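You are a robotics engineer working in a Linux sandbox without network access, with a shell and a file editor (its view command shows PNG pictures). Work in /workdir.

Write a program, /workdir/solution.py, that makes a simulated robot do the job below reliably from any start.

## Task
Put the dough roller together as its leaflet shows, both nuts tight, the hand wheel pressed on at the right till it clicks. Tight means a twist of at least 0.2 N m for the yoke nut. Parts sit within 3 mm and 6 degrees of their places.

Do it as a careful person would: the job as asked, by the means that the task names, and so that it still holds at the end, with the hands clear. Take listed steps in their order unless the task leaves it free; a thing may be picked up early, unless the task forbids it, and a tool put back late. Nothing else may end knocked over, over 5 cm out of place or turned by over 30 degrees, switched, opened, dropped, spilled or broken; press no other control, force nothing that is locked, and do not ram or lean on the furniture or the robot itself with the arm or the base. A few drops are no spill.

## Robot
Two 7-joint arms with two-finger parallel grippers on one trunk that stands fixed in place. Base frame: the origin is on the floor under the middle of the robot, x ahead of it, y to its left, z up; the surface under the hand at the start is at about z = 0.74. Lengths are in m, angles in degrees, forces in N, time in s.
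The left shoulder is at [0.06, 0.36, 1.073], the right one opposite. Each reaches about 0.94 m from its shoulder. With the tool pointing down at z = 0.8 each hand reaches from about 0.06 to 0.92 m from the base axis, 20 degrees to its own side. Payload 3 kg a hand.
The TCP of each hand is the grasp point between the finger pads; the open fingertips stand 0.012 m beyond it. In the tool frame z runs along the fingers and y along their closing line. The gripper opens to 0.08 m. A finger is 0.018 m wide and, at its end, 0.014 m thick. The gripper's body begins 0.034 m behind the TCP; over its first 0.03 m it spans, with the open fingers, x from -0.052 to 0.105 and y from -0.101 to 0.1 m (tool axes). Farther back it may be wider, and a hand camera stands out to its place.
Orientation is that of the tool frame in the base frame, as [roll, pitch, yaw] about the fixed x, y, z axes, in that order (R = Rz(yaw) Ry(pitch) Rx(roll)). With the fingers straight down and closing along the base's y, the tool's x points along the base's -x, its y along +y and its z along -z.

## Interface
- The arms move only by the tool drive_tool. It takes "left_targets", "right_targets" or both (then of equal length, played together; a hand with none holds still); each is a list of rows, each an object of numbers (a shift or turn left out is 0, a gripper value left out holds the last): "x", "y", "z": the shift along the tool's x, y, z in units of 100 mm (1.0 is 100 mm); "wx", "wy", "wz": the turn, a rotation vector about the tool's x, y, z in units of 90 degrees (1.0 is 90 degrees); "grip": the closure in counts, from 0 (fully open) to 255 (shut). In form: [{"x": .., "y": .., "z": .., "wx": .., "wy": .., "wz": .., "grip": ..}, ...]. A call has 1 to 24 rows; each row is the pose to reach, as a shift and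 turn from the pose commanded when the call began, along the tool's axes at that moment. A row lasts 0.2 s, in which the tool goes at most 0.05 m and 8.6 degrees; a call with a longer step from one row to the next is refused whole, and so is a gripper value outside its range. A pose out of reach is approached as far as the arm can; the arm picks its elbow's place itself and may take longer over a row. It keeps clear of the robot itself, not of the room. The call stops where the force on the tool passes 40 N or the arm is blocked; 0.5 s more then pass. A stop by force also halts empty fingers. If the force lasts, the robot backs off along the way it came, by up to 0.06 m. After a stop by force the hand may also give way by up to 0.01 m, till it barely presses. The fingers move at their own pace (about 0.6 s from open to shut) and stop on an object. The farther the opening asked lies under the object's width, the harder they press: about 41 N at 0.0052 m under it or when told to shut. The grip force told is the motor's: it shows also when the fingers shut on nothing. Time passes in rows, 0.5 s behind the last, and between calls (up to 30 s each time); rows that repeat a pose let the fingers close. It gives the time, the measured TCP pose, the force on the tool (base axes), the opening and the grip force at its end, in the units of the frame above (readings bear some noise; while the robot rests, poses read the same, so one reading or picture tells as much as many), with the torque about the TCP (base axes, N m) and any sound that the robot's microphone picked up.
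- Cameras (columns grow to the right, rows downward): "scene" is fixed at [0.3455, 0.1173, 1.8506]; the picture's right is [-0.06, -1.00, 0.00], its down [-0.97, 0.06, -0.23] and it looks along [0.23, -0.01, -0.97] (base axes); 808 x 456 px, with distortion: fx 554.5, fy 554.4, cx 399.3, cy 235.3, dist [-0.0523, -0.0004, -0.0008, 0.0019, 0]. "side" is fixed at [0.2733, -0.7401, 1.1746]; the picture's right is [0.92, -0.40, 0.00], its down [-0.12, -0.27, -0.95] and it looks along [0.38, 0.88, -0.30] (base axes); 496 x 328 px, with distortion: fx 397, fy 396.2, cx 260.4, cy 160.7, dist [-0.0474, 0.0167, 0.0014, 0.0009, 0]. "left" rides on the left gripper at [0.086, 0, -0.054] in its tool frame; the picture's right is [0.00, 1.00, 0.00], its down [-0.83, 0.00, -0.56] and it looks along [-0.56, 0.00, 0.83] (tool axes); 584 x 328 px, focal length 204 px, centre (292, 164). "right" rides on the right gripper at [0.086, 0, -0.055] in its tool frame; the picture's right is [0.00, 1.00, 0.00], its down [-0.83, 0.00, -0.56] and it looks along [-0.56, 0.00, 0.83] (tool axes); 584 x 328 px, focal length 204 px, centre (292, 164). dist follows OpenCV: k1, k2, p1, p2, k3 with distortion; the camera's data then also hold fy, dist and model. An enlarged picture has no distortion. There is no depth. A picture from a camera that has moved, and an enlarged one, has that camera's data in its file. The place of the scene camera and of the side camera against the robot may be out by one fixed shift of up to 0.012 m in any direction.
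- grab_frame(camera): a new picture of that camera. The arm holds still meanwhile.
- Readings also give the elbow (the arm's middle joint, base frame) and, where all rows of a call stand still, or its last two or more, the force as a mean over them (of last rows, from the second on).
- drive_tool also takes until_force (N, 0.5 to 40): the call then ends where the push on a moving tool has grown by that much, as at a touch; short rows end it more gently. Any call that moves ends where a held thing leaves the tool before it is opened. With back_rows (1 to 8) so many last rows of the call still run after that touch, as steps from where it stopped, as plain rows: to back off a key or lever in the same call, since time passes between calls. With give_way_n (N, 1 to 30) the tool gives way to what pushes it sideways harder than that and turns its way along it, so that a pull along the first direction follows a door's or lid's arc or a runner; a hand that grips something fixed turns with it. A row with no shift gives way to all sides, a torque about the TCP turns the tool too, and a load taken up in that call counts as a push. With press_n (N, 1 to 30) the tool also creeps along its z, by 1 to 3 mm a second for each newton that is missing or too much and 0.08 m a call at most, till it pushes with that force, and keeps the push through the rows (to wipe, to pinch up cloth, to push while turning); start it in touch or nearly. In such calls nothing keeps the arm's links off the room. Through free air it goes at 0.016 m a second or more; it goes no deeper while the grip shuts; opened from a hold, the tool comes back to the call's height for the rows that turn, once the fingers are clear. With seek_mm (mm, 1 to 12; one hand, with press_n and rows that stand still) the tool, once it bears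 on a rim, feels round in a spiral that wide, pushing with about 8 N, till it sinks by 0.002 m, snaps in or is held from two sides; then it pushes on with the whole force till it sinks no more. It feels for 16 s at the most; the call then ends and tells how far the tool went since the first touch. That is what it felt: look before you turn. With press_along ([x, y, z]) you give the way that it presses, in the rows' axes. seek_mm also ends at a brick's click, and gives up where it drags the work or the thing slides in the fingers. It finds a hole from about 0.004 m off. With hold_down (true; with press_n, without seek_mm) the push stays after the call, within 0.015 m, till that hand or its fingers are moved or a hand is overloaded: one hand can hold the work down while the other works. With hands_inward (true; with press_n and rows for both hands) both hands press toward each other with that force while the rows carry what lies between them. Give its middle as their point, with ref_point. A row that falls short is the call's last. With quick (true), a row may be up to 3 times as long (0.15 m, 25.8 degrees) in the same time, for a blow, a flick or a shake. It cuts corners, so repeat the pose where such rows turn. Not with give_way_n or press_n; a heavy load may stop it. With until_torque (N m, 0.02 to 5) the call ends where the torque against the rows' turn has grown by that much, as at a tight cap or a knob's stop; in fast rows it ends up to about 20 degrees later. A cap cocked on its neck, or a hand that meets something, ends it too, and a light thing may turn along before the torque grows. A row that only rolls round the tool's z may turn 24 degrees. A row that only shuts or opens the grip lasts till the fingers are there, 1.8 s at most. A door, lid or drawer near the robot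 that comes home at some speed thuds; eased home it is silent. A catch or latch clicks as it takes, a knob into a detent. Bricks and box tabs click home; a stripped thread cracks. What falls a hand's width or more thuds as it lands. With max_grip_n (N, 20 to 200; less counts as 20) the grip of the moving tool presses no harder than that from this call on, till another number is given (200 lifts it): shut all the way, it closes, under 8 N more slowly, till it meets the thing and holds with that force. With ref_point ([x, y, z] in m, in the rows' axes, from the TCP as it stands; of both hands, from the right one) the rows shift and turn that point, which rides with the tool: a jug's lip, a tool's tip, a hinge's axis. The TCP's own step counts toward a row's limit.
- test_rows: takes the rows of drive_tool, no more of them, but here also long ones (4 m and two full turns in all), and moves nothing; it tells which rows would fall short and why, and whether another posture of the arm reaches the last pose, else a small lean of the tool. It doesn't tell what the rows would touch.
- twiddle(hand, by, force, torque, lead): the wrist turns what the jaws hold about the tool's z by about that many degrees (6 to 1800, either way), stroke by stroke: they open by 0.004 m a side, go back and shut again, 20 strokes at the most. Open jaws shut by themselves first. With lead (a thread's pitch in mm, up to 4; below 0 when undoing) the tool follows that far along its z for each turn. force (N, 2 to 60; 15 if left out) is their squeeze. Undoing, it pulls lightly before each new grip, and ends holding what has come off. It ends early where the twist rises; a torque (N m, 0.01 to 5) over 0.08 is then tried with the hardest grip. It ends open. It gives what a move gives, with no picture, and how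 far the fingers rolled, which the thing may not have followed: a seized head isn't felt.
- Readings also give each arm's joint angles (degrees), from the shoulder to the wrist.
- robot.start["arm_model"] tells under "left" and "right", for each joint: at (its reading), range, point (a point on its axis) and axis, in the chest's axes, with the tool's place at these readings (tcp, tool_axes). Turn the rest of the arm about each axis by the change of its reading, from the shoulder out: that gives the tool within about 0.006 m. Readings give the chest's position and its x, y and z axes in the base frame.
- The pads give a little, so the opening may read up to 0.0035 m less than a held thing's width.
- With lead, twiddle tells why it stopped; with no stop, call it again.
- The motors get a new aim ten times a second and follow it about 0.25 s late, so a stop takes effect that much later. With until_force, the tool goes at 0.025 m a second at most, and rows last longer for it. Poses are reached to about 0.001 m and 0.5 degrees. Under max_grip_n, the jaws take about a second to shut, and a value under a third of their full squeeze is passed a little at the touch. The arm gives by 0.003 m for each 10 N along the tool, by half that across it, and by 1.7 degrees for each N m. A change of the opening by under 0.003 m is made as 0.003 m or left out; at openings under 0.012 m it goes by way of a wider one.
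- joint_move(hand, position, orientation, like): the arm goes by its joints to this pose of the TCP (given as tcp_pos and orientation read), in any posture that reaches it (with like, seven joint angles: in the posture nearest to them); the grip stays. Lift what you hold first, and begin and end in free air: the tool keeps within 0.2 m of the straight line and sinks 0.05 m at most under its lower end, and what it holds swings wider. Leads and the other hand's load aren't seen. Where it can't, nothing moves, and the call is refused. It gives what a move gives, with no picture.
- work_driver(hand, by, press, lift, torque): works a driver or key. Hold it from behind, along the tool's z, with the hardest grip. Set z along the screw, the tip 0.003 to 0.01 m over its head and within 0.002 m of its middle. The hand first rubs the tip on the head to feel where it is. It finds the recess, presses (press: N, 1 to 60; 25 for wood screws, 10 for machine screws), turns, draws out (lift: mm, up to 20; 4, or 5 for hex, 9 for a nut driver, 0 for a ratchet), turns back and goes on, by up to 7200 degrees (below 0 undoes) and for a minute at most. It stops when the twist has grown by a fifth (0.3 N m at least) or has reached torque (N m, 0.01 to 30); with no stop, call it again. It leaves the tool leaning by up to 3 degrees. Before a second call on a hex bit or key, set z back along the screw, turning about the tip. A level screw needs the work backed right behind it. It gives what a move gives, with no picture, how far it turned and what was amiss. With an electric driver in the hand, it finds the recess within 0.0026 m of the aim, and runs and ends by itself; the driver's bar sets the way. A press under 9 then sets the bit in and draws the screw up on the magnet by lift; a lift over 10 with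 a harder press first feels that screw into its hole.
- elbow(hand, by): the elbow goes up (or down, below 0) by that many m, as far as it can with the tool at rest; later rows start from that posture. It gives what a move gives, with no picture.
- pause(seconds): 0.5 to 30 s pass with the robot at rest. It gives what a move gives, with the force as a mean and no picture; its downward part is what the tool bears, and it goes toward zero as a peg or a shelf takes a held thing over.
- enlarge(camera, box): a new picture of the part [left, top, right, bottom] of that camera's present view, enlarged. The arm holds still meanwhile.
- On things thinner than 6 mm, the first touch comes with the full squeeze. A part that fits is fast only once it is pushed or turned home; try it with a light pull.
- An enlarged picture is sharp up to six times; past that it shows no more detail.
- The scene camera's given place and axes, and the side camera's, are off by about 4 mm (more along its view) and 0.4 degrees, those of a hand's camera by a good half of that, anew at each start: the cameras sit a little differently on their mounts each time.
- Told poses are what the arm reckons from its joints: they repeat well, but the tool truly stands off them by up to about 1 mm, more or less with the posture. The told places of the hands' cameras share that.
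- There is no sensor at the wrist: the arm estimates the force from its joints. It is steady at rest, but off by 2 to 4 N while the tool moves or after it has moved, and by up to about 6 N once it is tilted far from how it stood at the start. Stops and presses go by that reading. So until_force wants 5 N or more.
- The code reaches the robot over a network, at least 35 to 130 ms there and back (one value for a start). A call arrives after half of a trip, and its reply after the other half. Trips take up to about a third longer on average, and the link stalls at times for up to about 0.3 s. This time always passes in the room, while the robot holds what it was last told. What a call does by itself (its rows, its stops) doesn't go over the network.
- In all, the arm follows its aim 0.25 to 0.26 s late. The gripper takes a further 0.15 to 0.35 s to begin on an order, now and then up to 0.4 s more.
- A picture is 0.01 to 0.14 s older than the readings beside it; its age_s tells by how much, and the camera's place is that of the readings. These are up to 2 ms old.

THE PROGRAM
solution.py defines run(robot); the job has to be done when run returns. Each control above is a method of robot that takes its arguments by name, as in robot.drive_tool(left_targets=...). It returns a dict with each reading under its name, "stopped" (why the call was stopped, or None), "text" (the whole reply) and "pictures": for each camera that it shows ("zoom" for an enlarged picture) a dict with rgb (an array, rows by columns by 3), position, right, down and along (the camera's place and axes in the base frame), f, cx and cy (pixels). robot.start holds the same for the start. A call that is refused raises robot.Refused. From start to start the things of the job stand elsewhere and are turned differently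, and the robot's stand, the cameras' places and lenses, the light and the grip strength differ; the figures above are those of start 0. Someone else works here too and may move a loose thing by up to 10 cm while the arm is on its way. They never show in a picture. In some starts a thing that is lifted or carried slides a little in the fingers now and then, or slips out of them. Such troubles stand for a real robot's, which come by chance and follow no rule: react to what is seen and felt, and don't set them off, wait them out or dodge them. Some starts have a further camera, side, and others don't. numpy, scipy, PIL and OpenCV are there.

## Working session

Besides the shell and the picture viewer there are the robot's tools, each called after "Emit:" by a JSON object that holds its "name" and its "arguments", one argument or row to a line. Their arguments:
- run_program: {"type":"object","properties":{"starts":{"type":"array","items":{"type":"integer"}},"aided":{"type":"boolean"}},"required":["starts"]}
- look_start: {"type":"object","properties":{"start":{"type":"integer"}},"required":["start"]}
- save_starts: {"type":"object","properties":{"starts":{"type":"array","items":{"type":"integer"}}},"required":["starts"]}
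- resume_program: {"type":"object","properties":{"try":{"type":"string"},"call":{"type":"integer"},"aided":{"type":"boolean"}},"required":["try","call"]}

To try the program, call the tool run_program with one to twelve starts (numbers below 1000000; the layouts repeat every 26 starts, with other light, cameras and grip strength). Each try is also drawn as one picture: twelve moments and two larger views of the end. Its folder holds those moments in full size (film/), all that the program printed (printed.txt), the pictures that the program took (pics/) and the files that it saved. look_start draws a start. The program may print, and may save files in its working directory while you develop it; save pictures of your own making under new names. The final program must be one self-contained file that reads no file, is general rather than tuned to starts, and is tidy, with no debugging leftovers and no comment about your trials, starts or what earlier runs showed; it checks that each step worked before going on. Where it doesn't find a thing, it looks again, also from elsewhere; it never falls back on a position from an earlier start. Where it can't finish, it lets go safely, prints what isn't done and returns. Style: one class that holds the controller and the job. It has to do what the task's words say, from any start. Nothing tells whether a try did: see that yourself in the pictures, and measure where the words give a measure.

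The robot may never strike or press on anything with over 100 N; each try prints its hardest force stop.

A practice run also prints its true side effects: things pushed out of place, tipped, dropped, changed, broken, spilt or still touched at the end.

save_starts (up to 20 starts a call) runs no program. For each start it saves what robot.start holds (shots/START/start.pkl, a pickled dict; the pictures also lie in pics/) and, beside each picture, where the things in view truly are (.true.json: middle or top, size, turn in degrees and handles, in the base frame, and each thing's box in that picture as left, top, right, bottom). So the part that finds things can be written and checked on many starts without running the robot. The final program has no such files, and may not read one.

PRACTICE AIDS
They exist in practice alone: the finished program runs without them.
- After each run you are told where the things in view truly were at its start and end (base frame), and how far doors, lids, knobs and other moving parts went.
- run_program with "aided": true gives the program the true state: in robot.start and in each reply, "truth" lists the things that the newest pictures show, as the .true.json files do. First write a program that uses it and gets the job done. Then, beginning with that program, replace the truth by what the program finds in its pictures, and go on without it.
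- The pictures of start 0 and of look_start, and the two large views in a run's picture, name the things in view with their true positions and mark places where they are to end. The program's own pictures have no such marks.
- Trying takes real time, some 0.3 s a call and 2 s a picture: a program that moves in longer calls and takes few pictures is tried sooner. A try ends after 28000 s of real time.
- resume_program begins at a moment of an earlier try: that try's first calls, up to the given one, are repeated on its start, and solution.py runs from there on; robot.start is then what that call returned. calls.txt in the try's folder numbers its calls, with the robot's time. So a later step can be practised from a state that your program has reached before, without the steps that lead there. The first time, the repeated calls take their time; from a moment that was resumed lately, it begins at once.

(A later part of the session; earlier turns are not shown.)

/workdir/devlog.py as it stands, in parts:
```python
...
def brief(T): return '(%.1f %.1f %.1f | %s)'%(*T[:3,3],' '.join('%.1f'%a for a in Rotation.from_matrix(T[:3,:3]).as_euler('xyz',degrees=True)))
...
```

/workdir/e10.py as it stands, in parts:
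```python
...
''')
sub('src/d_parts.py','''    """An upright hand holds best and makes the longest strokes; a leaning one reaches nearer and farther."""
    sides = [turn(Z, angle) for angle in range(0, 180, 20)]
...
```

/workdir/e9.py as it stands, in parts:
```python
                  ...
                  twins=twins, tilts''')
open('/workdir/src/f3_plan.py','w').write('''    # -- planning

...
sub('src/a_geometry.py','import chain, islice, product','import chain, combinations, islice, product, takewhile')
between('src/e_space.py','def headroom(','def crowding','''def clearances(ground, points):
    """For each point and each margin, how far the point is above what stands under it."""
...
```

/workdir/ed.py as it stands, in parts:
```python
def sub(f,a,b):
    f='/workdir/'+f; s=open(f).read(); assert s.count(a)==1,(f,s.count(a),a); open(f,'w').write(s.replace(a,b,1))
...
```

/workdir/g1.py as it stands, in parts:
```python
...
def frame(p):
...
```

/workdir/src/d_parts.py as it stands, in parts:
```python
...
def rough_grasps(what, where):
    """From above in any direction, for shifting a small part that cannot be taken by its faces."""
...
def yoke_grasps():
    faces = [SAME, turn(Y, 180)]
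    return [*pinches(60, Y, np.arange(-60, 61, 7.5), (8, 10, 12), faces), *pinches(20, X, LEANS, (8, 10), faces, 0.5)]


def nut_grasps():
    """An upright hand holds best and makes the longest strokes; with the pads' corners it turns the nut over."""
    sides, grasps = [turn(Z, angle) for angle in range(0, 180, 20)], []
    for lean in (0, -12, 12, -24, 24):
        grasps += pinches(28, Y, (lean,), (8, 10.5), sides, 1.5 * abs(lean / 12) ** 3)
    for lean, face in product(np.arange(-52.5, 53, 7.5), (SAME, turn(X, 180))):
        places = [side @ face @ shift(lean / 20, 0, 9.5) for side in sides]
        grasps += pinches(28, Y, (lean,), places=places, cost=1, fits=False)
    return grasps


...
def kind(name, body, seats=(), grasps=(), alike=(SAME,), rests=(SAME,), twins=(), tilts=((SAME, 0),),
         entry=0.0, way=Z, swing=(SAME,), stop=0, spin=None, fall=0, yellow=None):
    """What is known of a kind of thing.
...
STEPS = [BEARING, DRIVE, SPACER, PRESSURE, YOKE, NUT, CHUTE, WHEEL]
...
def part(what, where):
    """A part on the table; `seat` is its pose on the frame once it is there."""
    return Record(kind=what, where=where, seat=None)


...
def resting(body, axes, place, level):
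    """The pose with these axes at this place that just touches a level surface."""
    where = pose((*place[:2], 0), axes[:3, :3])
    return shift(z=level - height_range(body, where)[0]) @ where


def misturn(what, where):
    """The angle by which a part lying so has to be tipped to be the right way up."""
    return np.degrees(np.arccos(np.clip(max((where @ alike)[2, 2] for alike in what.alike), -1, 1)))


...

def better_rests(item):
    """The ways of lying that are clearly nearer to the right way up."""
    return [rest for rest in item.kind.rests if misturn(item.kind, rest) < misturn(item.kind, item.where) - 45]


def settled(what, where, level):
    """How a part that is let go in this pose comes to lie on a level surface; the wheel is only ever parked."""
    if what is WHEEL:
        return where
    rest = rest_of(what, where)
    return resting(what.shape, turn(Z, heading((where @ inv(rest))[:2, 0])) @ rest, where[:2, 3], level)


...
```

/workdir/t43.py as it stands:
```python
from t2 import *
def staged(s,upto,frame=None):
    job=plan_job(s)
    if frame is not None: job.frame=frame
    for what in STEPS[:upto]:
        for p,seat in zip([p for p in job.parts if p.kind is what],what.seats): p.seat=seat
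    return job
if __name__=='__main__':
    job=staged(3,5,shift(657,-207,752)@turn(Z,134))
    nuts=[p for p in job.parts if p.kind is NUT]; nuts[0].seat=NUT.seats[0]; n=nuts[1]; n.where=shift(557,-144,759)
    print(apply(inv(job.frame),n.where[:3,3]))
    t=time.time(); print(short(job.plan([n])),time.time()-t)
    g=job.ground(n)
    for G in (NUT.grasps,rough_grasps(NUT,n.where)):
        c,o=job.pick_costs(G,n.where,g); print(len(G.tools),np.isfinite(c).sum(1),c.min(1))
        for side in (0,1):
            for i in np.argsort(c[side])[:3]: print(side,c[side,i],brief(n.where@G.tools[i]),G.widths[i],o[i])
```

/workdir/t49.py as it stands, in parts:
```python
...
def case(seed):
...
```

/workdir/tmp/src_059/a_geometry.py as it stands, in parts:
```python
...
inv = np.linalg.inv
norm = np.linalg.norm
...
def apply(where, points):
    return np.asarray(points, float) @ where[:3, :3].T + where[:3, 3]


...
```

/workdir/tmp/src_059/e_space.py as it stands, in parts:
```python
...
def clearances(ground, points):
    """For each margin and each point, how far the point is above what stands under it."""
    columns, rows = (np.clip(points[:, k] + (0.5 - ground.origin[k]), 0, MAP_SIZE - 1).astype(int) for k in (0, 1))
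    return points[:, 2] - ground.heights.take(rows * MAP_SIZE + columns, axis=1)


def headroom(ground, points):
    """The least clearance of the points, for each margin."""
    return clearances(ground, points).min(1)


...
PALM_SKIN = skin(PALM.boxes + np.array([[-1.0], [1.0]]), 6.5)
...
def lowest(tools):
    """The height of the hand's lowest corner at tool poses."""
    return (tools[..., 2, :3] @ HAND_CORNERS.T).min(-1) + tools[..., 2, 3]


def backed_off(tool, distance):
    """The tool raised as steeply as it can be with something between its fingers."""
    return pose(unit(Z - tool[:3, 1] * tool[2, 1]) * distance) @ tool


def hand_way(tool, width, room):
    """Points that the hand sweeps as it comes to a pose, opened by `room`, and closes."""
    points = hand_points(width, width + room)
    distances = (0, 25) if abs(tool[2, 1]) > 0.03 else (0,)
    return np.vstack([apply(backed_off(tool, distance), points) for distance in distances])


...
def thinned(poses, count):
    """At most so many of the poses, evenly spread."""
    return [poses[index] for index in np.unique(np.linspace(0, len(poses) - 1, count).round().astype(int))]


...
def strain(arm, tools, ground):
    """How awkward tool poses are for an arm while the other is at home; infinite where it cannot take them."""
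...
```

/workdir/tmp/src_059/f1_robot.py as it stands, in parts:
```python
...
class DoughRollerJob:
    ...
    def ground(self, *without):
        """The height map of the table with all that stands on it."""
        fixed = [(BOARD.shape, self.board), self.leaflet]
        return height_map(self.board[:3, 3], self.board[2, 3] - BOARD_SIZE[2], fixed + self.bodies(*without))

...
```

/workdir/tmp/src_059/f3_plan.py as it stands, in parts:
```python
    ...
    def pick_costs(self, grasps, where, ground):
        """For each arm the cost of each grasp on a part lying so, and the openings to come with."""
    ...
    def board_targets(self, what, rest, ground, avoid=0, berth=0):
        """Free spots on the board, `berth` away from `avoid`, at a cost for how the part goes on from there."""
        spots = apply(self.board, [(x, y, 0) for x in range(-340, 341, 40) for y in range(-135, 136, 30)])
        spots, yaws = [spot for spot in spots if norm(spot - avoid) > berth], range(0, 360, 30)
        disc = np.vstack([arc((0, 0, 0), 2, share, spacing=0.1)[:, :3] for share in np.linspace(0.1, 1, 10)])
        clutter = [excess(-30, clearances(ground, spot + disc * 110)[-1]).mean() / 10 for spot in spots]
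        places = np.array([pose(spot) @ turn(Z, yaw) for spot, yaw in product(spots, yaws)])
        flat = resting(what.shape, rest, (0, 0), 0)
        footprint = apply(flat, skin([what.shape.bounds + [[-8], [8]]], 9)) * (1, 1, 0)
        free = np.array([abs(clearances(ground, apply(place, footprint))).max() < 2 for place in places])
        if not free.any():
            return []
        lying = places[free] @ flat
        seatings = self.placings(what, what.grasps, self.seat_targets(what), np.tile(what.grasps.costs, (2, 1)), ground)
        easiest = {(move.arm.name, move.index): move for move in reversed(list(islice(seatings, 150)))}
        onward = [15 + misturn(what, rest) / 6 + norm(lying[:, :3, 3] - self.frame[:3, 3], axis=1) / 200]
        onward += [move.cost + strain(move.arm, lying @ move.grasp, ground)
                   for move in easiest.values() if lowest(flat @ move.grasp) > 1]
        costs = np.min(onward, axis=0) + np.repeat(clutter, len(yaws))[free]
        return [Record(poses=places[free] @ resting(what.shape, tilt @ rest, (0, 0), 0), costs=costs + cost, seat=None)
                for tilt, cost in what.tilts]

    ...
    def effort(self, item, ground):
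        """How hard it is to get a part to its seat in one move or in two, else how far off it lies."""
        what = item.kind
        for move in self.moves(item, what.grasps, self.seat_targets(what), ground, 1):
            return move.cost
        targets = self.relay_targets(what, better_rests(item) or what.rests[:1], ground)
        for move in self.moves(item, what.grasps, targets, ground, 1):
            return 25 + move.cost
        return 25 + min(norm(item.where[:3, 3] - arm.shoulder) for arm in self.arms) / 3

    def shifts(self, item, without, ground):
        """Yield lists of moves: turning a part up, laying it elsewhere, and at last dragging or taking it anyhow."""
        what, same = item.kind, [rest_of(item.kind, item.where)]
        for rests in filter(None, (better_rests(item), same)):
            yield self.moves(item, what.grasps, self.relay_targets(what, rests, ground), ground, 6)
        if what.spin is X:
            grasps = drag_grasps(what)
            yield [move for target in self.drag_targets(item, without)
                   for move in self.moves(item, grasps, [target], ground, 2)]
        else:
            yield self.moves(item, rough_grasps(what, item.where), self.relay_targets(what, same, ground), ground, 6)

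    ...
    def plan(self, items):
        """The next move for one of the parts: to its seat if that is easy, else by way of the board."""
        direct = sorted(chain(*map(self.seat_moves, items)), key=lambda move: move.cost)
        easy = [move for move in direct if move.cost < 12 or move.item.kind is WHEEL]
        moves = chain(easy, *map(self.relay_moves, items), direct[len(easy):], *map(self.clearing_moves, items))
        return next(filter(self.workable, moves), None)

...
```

```bash
cd /workdir; cat /tmp/bash_jobs.1000/9cec63ea37be/stdout | cut -c1-130; grep -h nut tmp/mc[12].txt | grep " OK " | grep -v "up \[0. 0. 1.\]" | cut -c1-130 | head -20
```

```text
217
126 FAIL L3 bearing [36.  6. 31.] up [0. 1. 0.] dist 594 [] 13s
132 FAIL L11 bearing [ 20. -20.  25.] up [0. 0. 1.] dist 672 [] 12s
142 FAIL L0 bearing [-42.  -3.  31.] up [0. 1. 0.] dist 735 [] 11s
162 FAIL L6 bearing [-11.   4.  25.] up [0. 0. 1.] dist 342 [] 9s
173 FAIL L10 bearing [ 24. -12.  25.] up [0. 0. 1.] dist 679 [] 11s
188 FAIL L5 bearing [-11. -18.  25.] up [0. 0. 1.] dist 403 [] 10s
44 FAIL L8 bearing [-37.  14.  25.] up [0. 0. 1.] dist 485 [] 9s
53 FAIL L9 bearing [52.  8. 25.] up [0. 0. 1.] dist 657 [] 11s
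134 FAIL L10 chute [ 1. 47. 21.] up [0. 0. 1.] dist 717 [] 5s
179 FAIL L12 chute [  5. -42.  21.] up [0. 0. 1.] dist 427 [] 4s
194 FAIL L12 chute [ 36. -49.  21.] up [0. 0. 1.] dist 417 [] 2s
197 FAIL L12 chute [-37. -58.  21.] up [0. 0. 1.] dist 419 [] 4s
201 FAIL L3 chute [31. 28. 21.] up [0. 0. 1.] dist 578 [] 2s
208 FAIL L11 chute [ -5. -35.  21.] up [0. 0. 1.] dist 647 [] 2s
262 FAIL L9 chute [ 4. 44. 21.] up [0. 0. 1.] dist 713 [] 5s
274 FAIL L6 chute [  3. -27.  21.] up [0. 0. 1.] dist 358 [] 2s
66 FAIL L12 chute [-8. 26. 21.] up [0. 0. 1.] dist 496 [] 2s
9 FAIL L5 chute [-26. -33.  21.] up [0. 0. 1.] dist 392 [] 4s
107 FAIL L1 nut [  1. -29.  21.] up [0. 0. 1.] dist 680 [] 16s
114 FAIL L2 nut [-24.   6.  21.] up [0. 0. 1.] dist 530 [] 9s
121 FAIL L3 nut [-30.   7.  21.] up [0. 0. 1.] dist 627 [] 14s
128 FAIL L9 nut [-11.  23.  21.] up [0. 0. 1.] dist 721 [] 9s
145 FAIL L6 nut [-30. -62.  21.] up [0. 0. 1.] dist 331 [] 13s
15 FAIL L12 nut [192.  12.   7.] up [ 0.  0. -1.] dist 494 [] 34s
178 FAIL L7 nut [-145.   24.   14.] up [-1.  0.  0.] dist 466 [] 20s
198 FAIL L5 nut [53.  0. 21.] up [0. 0. 1.] dist 415 [] 9s
200 FAIL L0 nut [-23.  62.  21.] up [0. 0. 1.] dist 704 [] 9s
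219 FAIL L1 nut [-44.   4.  21.] up [0. 0. 1.] dist 724 [] 16s
226 FAIL L11 nut [ 46. -16.  21.] up [0. 0. 1.] dist 687 [] 16s
228 FAIL L8 nut [-13.  34.  21.] up [0. 0. 1.] dist 461 [] 14s
240 FAIL L11 nut [-15. -35.  21.] up [0. 0. 1.] dist 642 [] 9s
247 FAIL L4 nut [35. -3. 21.] up [0. 0. 1.] dist 715 [] 15s
278 FAIL L6 nut [-50.  -9.  28.] up [-1.  0.  0.] dist 304 [] 8s
282 FAIL L10 nut [ 21. -12.  21.] up [0. 0. 1.] dist 681 [] 16s
284 FAIL L3 nut [-36.  23.  21.] up [ 0.  0. -1.] dist 617 [] 19s
288 FAIL L2 nut [-19.  -7.  21.] up [0. 0. 1.] dist 540 [] 16s
292 FAIL L12 nut [109.  33.   7.] up [ 0.  0. -1.] dist 500 [] 19s
299 FAIL L10 nut [-3. 10. 21.] up [0. 0. 1.] dist 710 [] 9s
37 FAIL L2 nut [ -5. -34.  28.] up [-1.  0.  0.] dist 566 [] 8s
42 FAIL L1 nut [51. -5. 28.] up [-1.  0.  0.] dist 654 [] 15s
80 FAIL L11 nut [20.  2. 21.] up [0. 0. 1.] dist 691 [] 9s
86 FAIL L12 nut [22. -9. 21.] up [0. 0. 1.] dist 457 [] 13s
92 FAIL L5 nut [ -2. -16.  21.] up [0. 0. 1.] dist 403 [] 7s
96 FAIL L10 nut [ 84. -49.  21.] up [0. 0. 1.] dist 612 [] 16s
97 FAIL L1 nut [-32.  12.  21.] up [0. 0. 1.] dist 729 [] 15s
103 FAIL L7 spacer [-76.  48.  32.] up [0. 0. 1.] dist 528 [] 11s
12 FAIL L7 spacer [19. 64. 32.] up [0. 0. 1.] dist 620 [] 12s
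152 FAIL L8 spacer [ -6. -40.  26.] up [-1.  0.  0.] dist 457 [] 14s
168 FAIL L5 spacer [-5. 26. 31.] up [0. 1. 0.] dist 446 [] 14s
209 FAIL L9 spacer [-22.  27.  32.] up [ 0.  0. -1.] dist 733 [] 15s
241 FAIL L5 spacer [ -4. -59.  32.] up [0. 0. 1.] dist 362 [] 10s
253 FAIL L7 spacer [17. 22. 31.] up [0. 1. 0.] dist 625 [] 15s
266 FAIL L5 spacer [-25. -29.  32.] up [0. 0. 1.] dist 395 [] 9s
48 FAIL L1 spacer [21. 53. 32.] up [0. 0. 1.] dist 700 [] 12s
54 FAIL L4 spacer [-10.  53.  26.] up [-1.  0.  0.] dist 748 [] 14s
60 FAIL L2 spacer [ -7. -29.  32.] up [0. 0. 1.] dist 562 [] 12s
61 FAIL L5 spacer [  4. -55.  32.] up [0. 0. 1.] dist 364 [] 10s
71 FAIL L12 spacer [-22. -31.  32.] up [0. 0. 1.] dist 442 [] 9s
75 FAIL L8 spacer [-30. -21.  31.] up [0. 1. 0.] dist 480 [] 15s
8 FAIL L9 spacer [  5. -36.  32.] up [0. 0. 1.] dist 673 [] 12s
1 FAIL L6 yoke [-7. -5. 20.] up [0. 0. 1.] dist 347 [] 9s
109 FAIL L7 yoke [-90. -63.  20.] up [0. 0. 1.] dist 546 [] 11s
130 FAIL L9 yoke [ 88. -34.  20.] up [ 0.  0. -1.] dist 611 [] 13s
135 FAIL L6 yoke [-10. -31.  24.] up [-1.  0.  0.] dist 346 [] 13s
138 FAIL L8 yoke [19. 64. 20.] up [0. 0. 1.] dist 431 [] 10s
151 FAIL L9 yoke [-14.   5.  20.] up [0. 0. 1.] dist 717 [] 11s
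16 FAIL L7 yoke [-93.  23.  20.] up [0. 0. 1.] dist 517 [] 11s
160 FAIL L0 yoke [23. -9. 20.] up [0. 0. 1.] dist 674 [] 11s
165 FAIL L7 yoke [ 4. 32. 20.] up [0. 0. 1.] dist 610 [] 12s
177 FAIL L8 yoke [ 3. 15. 20.] up [0. 0. 1.] dist 445 [] 10s
189 FAIL L5 yoke [ -9. -16.  20.] up [0. 0. 1.] dist 405 [] 9s
237 FAIL L10 yoke [-25.  34.  20.] up [0. 0. 1.] dist 738 [] 10s
243 FAIL L11 yoke [27. 26. 20.] up [0. 0. 1.] dist 715 [] 11s
26 FAIL L11 yoke [ 7. 34. 24.] up [-1.  0.  0.] dist 714 [] 14s
272 FAIL L1 yoke [-25.  34.  20.] up [0. 0. 1.] dist 738 [] 10s
281 FAIL L6 yoke [ -4. -40.  20.] up [0. 0. 1.] dist 353 [] 9s
298 FAIL L6 yoke [-7. 28. 20.] up [0. 0. 1.] dist 348 [] 8s
67 FAIL L10 yoke [ 91. -45.  20.] up [ 0.  0. -1.] dist 605 [] 13s
68 FAIL L6 yoke [-9. -8. 20.] up [0. 0. 1.] dist 345 [] 9s
69 FAIL L0 yoke [14. 37. 20.] up [0. 0. 1.] dist 671 [] 11s
81 FAIL L0 yoke [-21.  45.  20.] up [0. 0. 1.] dist 705 [] 11s
87 FAIL L8 yoke [122.  40.   6.] up [0. 0. 1.] dist 327 [] 8s
95 FAIL L5 yoke [ -6. -73.  20.] up [0. 0. 1.] dist 348 [] 8s
0 OK L11 nut [153. -69.  14.] up [-1.  0.  0.] dist 613 ['relay:nut'] 2s
7 OK L12 nut [175. -40.   7.] up [ 0.  0. -1.] dist 439 ['relay:nut', 'relay:chu', 'relay:nut', 'relay:nut'] 28s
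43 OK L6 nut [-112.   30.    7.] up [ 0.  0. -1.] dist 242 ['relay:nut', 'relay:nut', 'relay:nut'] 10s
50 OK L10 nut [136.  77.   7.] up [ 0.  0. -1.] dist 603 ['relay:nut', 'relay:chu', 'relay:nut', 'relay:nut'] 23s
84 OK L8 nut [79. 91. 14.] up [-1.  0.  0.] dist 376 ['rough:nut', 'relay:nut'] 7s
115 OK L8 nut [73. 70. 28.] up [-1.  0.  0.] dist 379 ['relay:nut', 'relay:nut'] 5s
123 OK L0 nut [-117.  121.    7.] up [ 0.  0. -1.] dist 690 ['relay:nut', 'relay:nut', 'relay:nut'] 8s
131 OK L6 nut [ 91. -57.  28.] up [-1.  0.  0.] dist 449 ['rough:nut', 'relay:nut', 'relay:nut', 'relay:nut'] 22s
144 OK L4 nut [ -65. -116.   14.] up [-1.  0.  0.] dist 601 ['relay:nut'] 2s
148 OK L1 nut [119.  33.  14.] up [-1.  0.  0.] dist 602 ['relay:nut'] 2s
203 OK L4 nut [-113. -141.   14.] up [-1.  0.  0.] dist 568 ['relay:nut'] 2s
213 OK L2 nut [  46. -101.   14.] up [-1.  0.  0.] dist 607 ['relay:nut', 'relay:nut'] 5s
283 OK L1 nut [148. -27.  14.] up [-1.  0.  0.] dist 555 ['rough:nut', 'relay:nut'] 6s
296 OK L1 nut [159.  12.   7.] up [ 0.  0. -1.] dist 557 ['relay:nut', 'relay:nut'] 5s
```

```bash
cd /workdir; export OMP_NUM_THREADS=1; cat > t50.py <<'E'
from t49 import *
for seed in map(int,sys.argv[1:]):
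    s,job,item=case(seed); print('==',seed,s,brief(item.where),'board',apply(inv(job.board),item.where[:3,3]).round())
    for k in range(6):
        g=job.ground(item); what=item.kind
        for G in (what.grasps,rough_grasps(what,item.where)):
            c,o=job.pick_costs(G,item.where,g); st=np.array([strain(a,item.where@G.tools,g) for a in job.arms])
            print('  grasps',len(G.tools),'reach',np.isfinite(st).sum(1),'free',np.isfinite(c).sum(1),c.min(1),end=';')
        print(' effort %.1f'%job.effort(item,g))
        m=job.plan([item]); print('  ',short(m),getattr(m,'onward',''))
        if m is None or m.seat is not None: break
        m.item.where=settled(m.item.kind,m.goal,job.board[2,3])
E
python3 t50.py 15 178 7 43 2>&1 | cut -c1-200
```

```text
== 15 12 (535.9 228.1 759.0 | 180.0 0.0 164.5) board [195.  40.   7.]
  grasps 720 reach [193 142] free [85 82] [1.03 1.38];  grasps 990 reach [710 572] free [195 197] [0.3  1.38]; effort 60.7
   None 
== 178 7 (488.0 -174.8 766.0 | -84.9 90.0 0.0) board [201.  21.  14.]
  grasps 720 reach [34 62] free [0 2] [ inf 2.56];  grasps 990 reach [722 705] free [145  86] [0.04 2.13]; effort 211.1
   None 
== 7 12 (483.7 245.2 759.0 | 180.0 0.0 77.5) board [178. -12.   7.]
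  grasps 720 reach [193 150] free [28 40] [1.48 2.9 ];  grasps 990 reach [687 598] free [49 81] [1.65 2.86]; effort 204.9
   <move nut left cost 47.6 lift 0.0 w 28/44 grasp (0.3 0.2 -9.5 | 0.0 7.5 -140.0) to (601.4 602.6 759.0 | 180.0 0.0 -30.0)> 60.37409677706483
  grasps 720 reach [197   0] free [126   0] [ 1. inf];  grasps 990 reach [752   0] free [264   0] [0.15  inf]; effort 60.4
   <move chute left cost 1.2 lift 0.0 w 14/30 grasp (52.0 -19.4 12.0 | -180.0 -16.0 90.0) to (570.4 202.7 759.0 | 0.0 0.0 60.0)> 
  grasps 720 reach [197   0] free [126   0] [ 1. inf];  grasps 990 reach [752   0] free [264   0] [0.15  inf]; effort 60.3
   <move nut left cost 35.4 lift 0.0 w 28/44 grasp (-1.5 -0.0 -9.5 | 0.0 -30.0 180.0) to (360.7 323.2 766.7 | 180.0 82.5 -60.0)> 30.658710973629834
  grasps 720 reach [57 32] free [7 3] [2.13 7.37];  grasps 990 reach [634 200] free [456 160] [0.16 5.59]; effort 30.7
   <move nut left cost 5.7 lift 0.0 w 28/44 grasp (-2.6 0.0 9.5 | 180.0 -52.5 -0.0) to (481.8 762.9 759.0 | 0.0 0.0 -60.0)> 0.0
  grasps 720 reach [344   0] free [297   0] [ 0. inf];  grasps 990 reach [751   0] free [358   0] [0.15  inf]; effort 0.0
   <move nut left cost 0.0 lift 0.0 w 28/44 grasp (0.0 0.0 8.0 | 180.0 0.0 180.0) to S(-75.0 19.2 129.6 | 0.0 0.0 0.0)> 
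== 43 6 (298.5 401.8 759.0 | 180.0 0.0 151.2) board [ -14. -143.    7.]
  grasps 720 reach [158  10] free [0 1] [  inf 10.37];  grasps 990 reach [548  22] free [0 0] [inf inf]; effort 157.2
   <move nut right cost 58.3 lift 0.0 w 28/44 grasp (2.0 -1.7 -9.5 | 0.0 52.5 140.0) to (304.8 127.5 759.0 | -180.0 0.0 120.0)> 60.50202093632567
  grasps 720 reach [180 195] free [131 159] [1.14 1.03];  grasps 990 reach [627 742] free [251 348] [0.3  0.19]; effort 60.5
   <move nut right cost 35.9 lift 0.0 w 28/44 grasp (-1.5 -0.0 -9.5 | 0.0 -30.0 180.0) to (365.1 167.1 766.7 | 180.0 82.5 -0.0)> 33.54073222038865
  grasps 720 reach [44 57] free [3 6] [1.83 2.03];  grasps 990 reach [605 730] free [548 701] [0.15 0.37]; effort 33.5
   <move nut right cost 8.5 lift 0.0 w 28/44 grasp (-1.9 0.0 9.5 | 180.0 37.5 180.0) to (485.4 206.2 760.1 | 0.0 7.5 150.0)> 3.3032659294589752
  grasps 720 reach [326 304] free [241 256] [1.03 1.54];  grasps 990 reach [690 663] free [289 336] [0.3  1.06]; effort 3.3
   <move nut left cost 3.3 lift 0.0 w 28/44 grasp (-1.6 0.6 7.8 | 180.0 -12.0 -20.0) to S(-75.0 19.2 129.6 | 0.0 0.0 -140.0)> 
```

```bash
cd /workdir; export OMP_NUM_THREADS=1; cat > e11.py <<'E'
from ed import *
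sub('src/d_parts.py','np.arange(-52.5, 53, 7.5)','np.arange(-60, 61, 7.5)')
sub('src/d_parts.py','''def better_rests(item):
    """The ways of lying that are clearly nearer to the right way up."""
    return [rest for rest in item.kind.rests if misturn(item.kind, rest) < misturn(item.kind, item.where) - 45]
''','''def better_rests(what, where):
    """The ways of lying that are clearly nearer to the right way up."""
    return [rest for rest in what.rests if misturn(what, rest) < misturn(what, where) - 45]


def onward_grasps(what, rest):
    """Some grasps with which a part lying so can be taken and laid down the right way up, or nearer to it."""
    def clears(axes):
        return lowest(resting(what.shape, axes, (0, 0), 0) @ what.grasps.tools) > 1
    goals = [clears(tilt @ better) for better in better_rests(what, rest) or [rest] for tilt, _ in what.tilts]
    return thinned(what.grasps.tools[clears(rest) & np.any(goals, axis=0)], 12)
''')
sub('src/f3_plan.py','better_rests(item) or','better_rests(what, item.where) or')
sub('src/f3_plan.py','(better_rests(item), same)','(better_rests(what, item.where), same)')
sub('src/f3_plan.py','''        onward = [15 + misturn(what, rest) / 6 + norm(lying[:, :3, 3] - self.frame[:3, 3], axis=1) / 200]
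''','''        detour = 15 + misturn(what, rest) / 6 + norm(lying[:, :3, 3] - self.frame[:3, 3], axis=1) / 200
        onward = [detour + strain(arm, lying @ grasp, ground) for arm in self.arms for grasp in onward_grasps(what, rest)]
''')
E
python3 e11.py; python3 - <<'E'
from off import *
for k in STEPS[:-1]:
    for r in k.rests:
        try: g=onward_grasps(k,r); print(k.name,r[2,:3].round(),len(g),[int(np.degrees(np.arccos(-(r@t)[2,2]))) for t in g])
        except Exception as e: print(k.name,r[2,:3].round(),'ERR',e)
E
python3 t50.py 15 178 7 43 2>&1 | cut -c1-200
```

```text
bearing [0. 0. 1.] 12 [30, 0, 30, 22, 7, 7, 29, 30, 14, 0, 22, 52]
bearing [ 0.  0. -1.] 12 [29, 14, 30, 22, 45, 52, 29, 22, 22, 52, 45, 22]
bearing [-1.  0.  0.] 6 [22, 22, 30, 30, 45, 52]
bearing [1. 0. 0.] 6 [52, 45, 30, 30, 22, 22]
bearing [0. 1. 0.] 9 [52, 52, 45, 45, 37, 30, 30, 22, 22]
bearing [ 0. -1.  0.] 9 [22, 22, 30, 30, 37, 45, 45, 52, 52]
drive roller [0. 0. 1.] 12 [0, 24, 17, 26, 28, 7, 18, 36, 9, 33, 26, 33]
spacer [0. 0. 1.] 12 [30, 7, 44, 22, 0, 22, 44, 37, 14, 7, 29, 59]
spacer [ 0.  0. -1.] 12 [29, 7, 7, 22, 52, 29, 7, 7, 29, 52, 22, 7]
spacer [-1.  0.  0.] 12 [52, 37, 30, 22, 22, 14, 14, 22, 22, 30, 37, 52]
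spacer [1. 0. 0.] 12 [52, 37, 30, 22, 22, 14, 14, 22, 22, 30, 37, 52]
spacer [0. 1. 0.] 12 [52, 45, 37, 30, 22, 14, 14, 22, 30, 37, 44, 52]
spacer [ 0. -1.  0.] 12 [52, 44, 37, 30, 22, 14, 14, 22, 30, 37, 45, 52]
pressure roller [0. 0. 1.] 12 [0, 24, 17, 26, 28, 7, 18, 36, 9, 33, 26, 33]
yoke [0. 0. 1.] 12 [30, 14, 14, 7, 0, 7, 14, 22, 0, 7, 7, 15]
yoke [ 0.  0. -1.] 12 [30, 14, 14, 7, 0, 7, 14, 22, 0, 7, 7, 15]
yoke [-1.  0.  0.] 10 [30, 45, 45, 52, 52, 52, 52, 45, 45, 30]
yoke [1. 0. 0.] 10 [52, 52, 45, 45, 30, 30, 44, 44, 52, 52]
nut [0. 0. 1.] 12 [0, 0, 11, 11, 24, 37, 22, 7, 7, 14, 30, 52]
nut [ 0.  0. -1.] 4 [52, 44, 30, 22]
nut [-1.  0.  0.] 3 [30, 45, 52]
chute [0. 0. 1.] 12 [0, 32, 32, 31, 32, 32, 31, 31, 31, 32, 32, 24]
== 15 12 (535.9 228.1 759.0 | 180.0 0.0 164.5) board [195.  40.   7.]
  grasps 792 reach [220 151] free [85 82] [1.03 1.38];  grasps 990 reach [710 572] free [195 197] [0.3  1.38]; effort 61.8
   None 
== 178 7 (488.0 -174.8 766.0 | -84.9 90.0 0.0) board [201.  21.  14.]
  grasps 792 reach [47 81] free [1 4] [7.8  2.02];  grasps 990 reach [722 705] free [145  86] [0.04 2.13]; effort 211.1
   <move nut right cost 34.1 lift 0.0 w 28/44 grasp (-3.0 -0.0 -9.5 | 0.0 -60.0 180.0) to (504.4 63.3 766.0 | 60.0 90.0 0.0)> 31.207471260116055
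  grasps 792 reach [62 61] free [7 8] [1.54 1.54];  grasps 990 reach [757 769] free [719 723] [0.04 0.  ]; effort 31.2
   <move nut right cost 6.2 lift 0.0 w 28/44 grasp (-2.2 0.0 9.5 | 180.0 45.0 180.0) to (328.5 -156.6 761.0 | 0.0 15.0 150.0)> 4.440892098500626e-16
  grasps 792 reach [355 300] free [277 198] [0.   1.14];  grasps 990 reach [741 616] free [354 248] [0.15 0.3 ]; effort 0.0
   <move nut left cost 0.0 lift 0.0 w 28/44 grasp (0.0 0.0 8.0 | 180.0 0.0 20.0) to S(-75.0 19.2 129.6 | 0.0 0.0 80.0)> 
== 7 12 (483.7 245.2 759.0 | 180.0 0.0 77.5) board [178. -12.   7.]
  grasps 792 reach [221 158] free [28 40] [1.48 2.9 ];  grasps 990 reach [687 598] free [49 81] [1.65 2.86]; effort 204.9
   <move nut left cost 48.0 lift 0.0 w 28/44 grasp (0.3 0.2 -9.5 | 0.0 7.5 -140.0) to (601.4 602.6 759.0 | 180.0 0.0 -60.0)> 61.062527854144584
  grasps 792 reach [210   0] free [130   0] [ 1. inf];  grasps 990 reach [752   0] free [285   0] [0.15  inf]; effort 61.1
   <move nut left cost 36.2 lift 0.0 w 28/44 grasp (-1.5 -0.0 -9.5 | 0.0 -30.0 180.0) to (360.5 243.2 766.7 | -180.0 82.5 -120.0)> 30.207471260116055
  grasps 792 reach [86 24] free [9 0] [1.54  inf];  grasps 990 reach [624 628] free [575 608] [0.15 3.48]; effort 30.2
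   <move nut left cost 5.2 lift 0.0 w 28/44 grasp (-2.2 0.0 9.5 | 180.0 45.0 180.0) to (511.6 682.8 761.0 | 0.0 15.0 -60.0)> 0.0
  grasps 792 reach [358   0] free [224   0] [ 0. inf];  grasps 990 reach [745   0] free [279   0] [0.15  inf]; effort 0.0
   <move nut left cost 0.0 lift 0.0 w 28/44 grasp (0.0 0.0 8.0 | 180.0 0.0 160.0) to S(-75.0 19.2 129.6 | 0.0 0.0 180.0)> 
== 43 6 (298.5 401.8 759.0 | 180.0 0.0 151.2) board [ -14. -143.    7.]
  grasps 792 reach [188  12] free [0 2] [ inf 9.94];  grasps 990 reach [548  22] free [0 0] [inf inf]; effort 157.2
   <move nut right cost 59.0 lift 0.0 w 28/44 grasp (2.0 -1.7 -9.5 | 0.0 52.5 140.0) to (304.8 127.5 759.0 | -180.0 0.0 120.0)> 62.019092545403446
  grasps 792 reach [210 215] free [133 162] [1.14 1.03];  grasps 990 reach [627 742] free [251 348] [0.3  0.19]; effort 62.0
   <move nut right cost 37.0 lift 0.0 w 28/44 grasp (-1.5 -0.0 -9.5 | 0.0 -30.0 180.0) to (304.8 127.5 766.7 | -180.0 82.5 150.0)> 32.65411859828634
  grasps 792 reach [57 86] free [4 9] [1.54 1.54];  grasps 990 reach [618 747] free [579 712] [0.35 0.  ]; effort 32.7
   <move nut right cost 7.7 lift 0.0 w 28/44 grasp (-3.0 0.0 9.5 | 180.0 -60.0 -0.0) to (395.1 166.8 760.1 | 0.0 7.5 150.0)> 3.3032659294589752
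  grasps 792 reach [299 343] free [192 283] [1.14 0.67];  grasps 990 reach [606 746] free [243 360] [0.58 0.82]; effort 3.3
   <move nut left cost 3.3 lift 0.0 w 28/44 grasp (-1.6 0.6 7.8 | 180.0 -12.0 -20.0) to S(-75.0 19.2 129.6 | 0.0 0.0 -140.0)> 
```

```bash
cd /workdir; export OMP_NUM_THREADS=1; cat > t51.py <<'E'
from t49 import *
s,job,item=case(int(sys.argv[1])); what=item.kind; g=job.ground(item); print(job.effort(item,g))
for moves in job.shifts(item,(),g):
    print('--')
    for m in moves:
        w=settled(what,m.goal,job.board[2,3]); c,o=job.pick_costs(what.grasps,w,g)
        print(short(m),'%.1f'%job.effort(part(what,w),g),apply(inv(job.board),w[:3,3]).round(),np.isfinite(c).sum(1))
E
python3 t51.py 15 2>&1 | cut -c1-200
```

```text
61.781349167216014
--
<move nut left cost 36.8 lift 0.0 w 28/44 grasp (-2.6 -0.0 -9.5 | -0.0 52.5 0.0) to (570.3 162.7 766.7 | -180.0 82.5 90.0)> 234.1 [260.  75.  14.] [3 0]
<move nut left cost 36.9 lift 0.0 w 28/44 grasp (-2.6 -0.0 -9.5 | -0.0 52.5 0.0) to (451.4 603.0 766.7 | 180.0 82.5 120.0)> 209.5 [-180.  -45.   14.] [5 0]
<move nut left cost 37.0 lift 0.0 w 28/44 grasp (-2.6 -0.0 -9.5 | -0.0 52.5 0.0) to (481.5 642.9 766.7 | 180.0 82.5 120.0)> 222.8 [-220.  -15.   14.] [6 0]
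<move nut left cost 37.0 lift 0.0 w 28/44 grasp (-2.6 -0.0 -9.5 | -0.0 52.5 0.0) to (631.4 602.5 766.7 | 180.0 82.5 120.0)> 255.9 [-180.  135.   14.] [5 0]
<move nut left cost 37.1 lift 0.0 w 28/44 grasp (-2.6 -0.0 -9.5 | -0.0 52.5 0.0) to (391.1 483.1 766.7 | 180.0 82.5 120.0)> 181.0 [ -60. -105.   14.] [4 0]
<move nut left cost 37.1 lift 0.0 w 28/44 grasp (-1.5 -0.0 -9.5 | 0.0 -30.0 180.0) to (450.4 203.0 766.7 | -180.0 82.5 -120.0)> 198.7 [220. -45.  14.] [5 0]
--
<move nut left cost 47.4 lift 0.0 w 28/44 grasp (-0.4 -0.1 -9.5 | -0.0 7.5 20.0) to (451.4 603.0 759.0 | 180.0 0.0 -90.0)> 61.1 [-180.  -45.    7.] [107   0]
<move nut left cost 47.4 lift 0.0 w 28/44 grasp (-0.3 -0.2 -9.5 | -0.0 7.5 40.0) to (451.4 603.0 759.0 | 180.0 0.0 -90.0)> 61.1 [-180.  -45.    7.] [107   0]
<move nut left cost 47.5 lift 0.0 w 28/44 grasp (-0.4 -0.1 -9.5 | -0.0 7.5 20.0) to (601.4 602.6 759.0 | 180.0 0.0 -120.0)> 61.1 [-180.  105.    7.] [128   0]
<move nut left cost 47.5 lift 0.0 w 28/44 grasp (-0.4 -0.1 -9.5 | -0.0 7.5 20.0) to (601.4 602.6 759.0 | 180.0 0.0 -60.0)> 61.1 [-180.  105.    7.] [128   0]
<move nut left cost 47.5 lift 0.0 w 28/44 grasp (-0.3 -0.2 -9.5 | -0.0 7.5 40.0) to (601.4 602.6 759.0 | 180.0 0.0 -60.0)> 61.1 [-180.  105.    7.] [128   0]
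<move nut left cost 47.5 lift 0.0 w 28/44 grasp (-0.3 -0.2 -9.5 | -0.0 7.5 40.0) to (480.4 202.9 759.0 | 180.0 0.0 -150.0)> 62.4 [220. -15.   7.] [122 140]
--
<move nut left cost 46.8 lift 0.0 w 29/45 grasp (0.1 -2.2 -8.7 | -0.0 16.0 92.5) to (420.5 243.1 759.0 | 180.0 0.0 -120.0)> 189.1 [180. -75.   7.] [ 92 124]
<move nut left cost 46.8 lift 0.0 w 29/45 grasp (0.1 -2.2 -8.7 | -0.0 16.0 92.5) to (420.5 243.1 759.0 | 180.0 0.0 -150.0)> 189.1 [180. -75.   7.] [ 84 126]
<move nut left cost 46.8 lift 0.0 w 29/45 grasp (0.1 -2.2 -8.7 | -0.0 16.0 92.5) to (360.6 283.2 759.0 | 180.0 0.0 -120.0)> 62.1 [ 140. -135.    7.] [121 112]
<move nut left cost 46.9 lift 0.0 w 29/45 grasp (0.1 -2.2 -8.7 | -0.0 16.0 92.5) to (480.4 202.9 759.0 | 180.0 0.0 -150.0)> 62.4 [220. -15.   7.] [122 140]
<move nut left cost 46.9 lift 0.0 w 29/45 grasp (0.1 -2.2 -8.7 | -0.0 16.0 92.5) to (480.4 202.9 759.0 | 180.0 0.0 -120.0)> 207.6 [220. -15.   7.] [117 138]
<move nut left cost 46.9 lift 0.0 w 29/45 grasp (-0.1 2.2 -8.7 | 0.0 16.0 -87.5) to (510.4 202.8 759.0 | -180.0 0.0 120.0)> 63.3 [220.  15.   7.] [109 125]
```

```bash
cd /workdir; export OMP_NUM_THREADS=1; cat > t52.py <<'E'
from t49 import *
s,job,item=case(15); what=item.kind; g=job.ground(item)
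for m in next(job.shifts(item,(),g)):
    w=settled(what,m.goal,job.board[2,3]); c,o=job.pick_costs(what.grasps,w,g); print(brief(w),'free',[brief(what.grasps.tools[i]) for i in np.flatnonzero(np.isfinite(c).any(0))][:6])
    for t in onward_grasps(what,what.rests[2]): print('   ',brief(t),[float(strain(a,w@t,g)) for a in job.arms],headroom(g,hand_way(w@t,28,10)),'rel',brief(inv(m.goal)@w))
    break
E
python3 t52.py | cut -c1-330
```

```text
(570.3 162.7 766.0 | 90.0 90.0 0.0) free ['(-3.0 -0.0 -9.5 | 0.0 -60.0 180.0)', '(-3.0 -0.0 -9.5 | -0.0 60.0 0.0)', '(-2.6 -0.0 -9.5 | 0.0 -52.5 180.0)']
    (-3.0 0.0 9.5 | 180.0 -60.0 -0.0) [inf, 0.5358983848622461] [-22.64 -25.64 -27.44 -28.64] rel (0.7 0.0 0.1 | -0.0 -7.5 0.0)
    (-2.2 0.0 9.5 | 180.0 45.0 180.0) [1.1715728752538097, 1.7472801460211569] [-68.5 -68.5 -68.5 -68.5] rel (0.7 0.0 0.1 | -0.0 -7.5 0.0)
    (-1.9 0.0 9.5 | 180.0 37.5 180.0) [1.564954283965117, 2.583159368874644] [-77.68 -77.68 -77.68 -77.68] rel (0.7 0.0 0.1 | -0.0 -7.5 0.0)
```

```bash
cd /workdir; export OMP_NUM_THREADS=1; cat > e12.py <<'E'
from ed import *
sub('src/e_space.py','''def backed_off(tool, distance):''','''def obstructed(ground, places, points):
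    """For each place an infinite cost if the points, given in its frame, run into something there."""
    spread = np.einsum("nij,kj->nki", places[:, :3, :3], points) + places[:, None, :3, 3]
    rooms = clearances(ground, spread.reshape(-1, 3))[1].reshape(len(places), -1)
    return np.where(rooms.min(1, initial=1) > 0, 0, np.inf)


def backed_off(tool, distance):''')
sub('src/f3_plan.py','''        onward = [detour + strain(arm, lying @ grasp, ground) for arm in self.arms for grasp in onward_grasps(what, rest)]
        onward += [move.cost + strain(move.arm, lying @ move.grasp, ground)
                   for move in easiest.values() if lowest(flat @ move.grasp) > 1]
''','''        onward = [move.cost + strain(move.arm, lying @ move.grasp, ground)
                  for move in easiest.values() if lowest(flat @ move.grasp) > 1]
        for grasp in onward_grasps(what, rest):
            cost = detour + obstructed(ground, lying, apply(grasp, PALM_SKIN[::23]))
            onward += [cost + strain(arm, lying @ grasp, ground) for arm in self.arms]
''')
E
python3 e12.py; python3 -c "
from off import *
print(len(PALM_SKIN))"; time python3 t51.py 15 2>&1 | cut -c1-200 | head -9
```

```text
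5006
62.15897305341916
--
<move nut left cost 37.2 lift 0.0 w 28/44 grasp (-1.5 -0.0 -9.5 | 0.0 -30.0 180.0) to (420.4 203.1 766.7 | -180.0 82.5 -120.0)> 191.3 [220. -75.  14.] [6 0]
<move nut left cost 37.2 lift 0.0 w 28/44 grasp (-2.6 -0.0 -9.5 | -0.0 52.5 0.0) to (450.3 163.0 766.7 | 180.0 82.5 60.0)> 29.4 [260. -45.  14.] [7 2]
<move nut left cost 37.2 lift 0.0 w 28/44 grasp (-2.6 -0.0 -9.5 | -0.0 52.5 0.0) to (360.4 203.2 766.7 | 180.0 82.5 60.0)> 29.4 [ 220. -135.   14.] [9 0]
<move nut left cost 37.2 lift 0.0 w 28/44 grasp (-2.6 -0.0 -9.5 | -0.0 52.5 0.0) to (451.6 683.0 766.7 | 180.0 82.5 120.0)> 222.7 [-260.  -45.   14.] [7 0]
<move nut left cost 37.3 lift 0.0 w 28/44 grasp (-1.5 -0.0 -9.5 | 0.0 -30.0 180.0) to (360.5 243.2 766.7 | -180.0 82.5 -120.0)> 30.2 [ 180. -135.   14.] [9 0]
<move nut left cost 37.3 lift 0.0 w 28/44 grasp (-2.6 -0.0 -9.5 | -0.0 52.5 0.0) to (390.3 163.1 766.7 | 180.0 82.5 60.0)> 29.4 [ 260. -105.   14.] [8 3]
--
real	0m13.513s
user	0m12.915s
sys	0m0.383s
```

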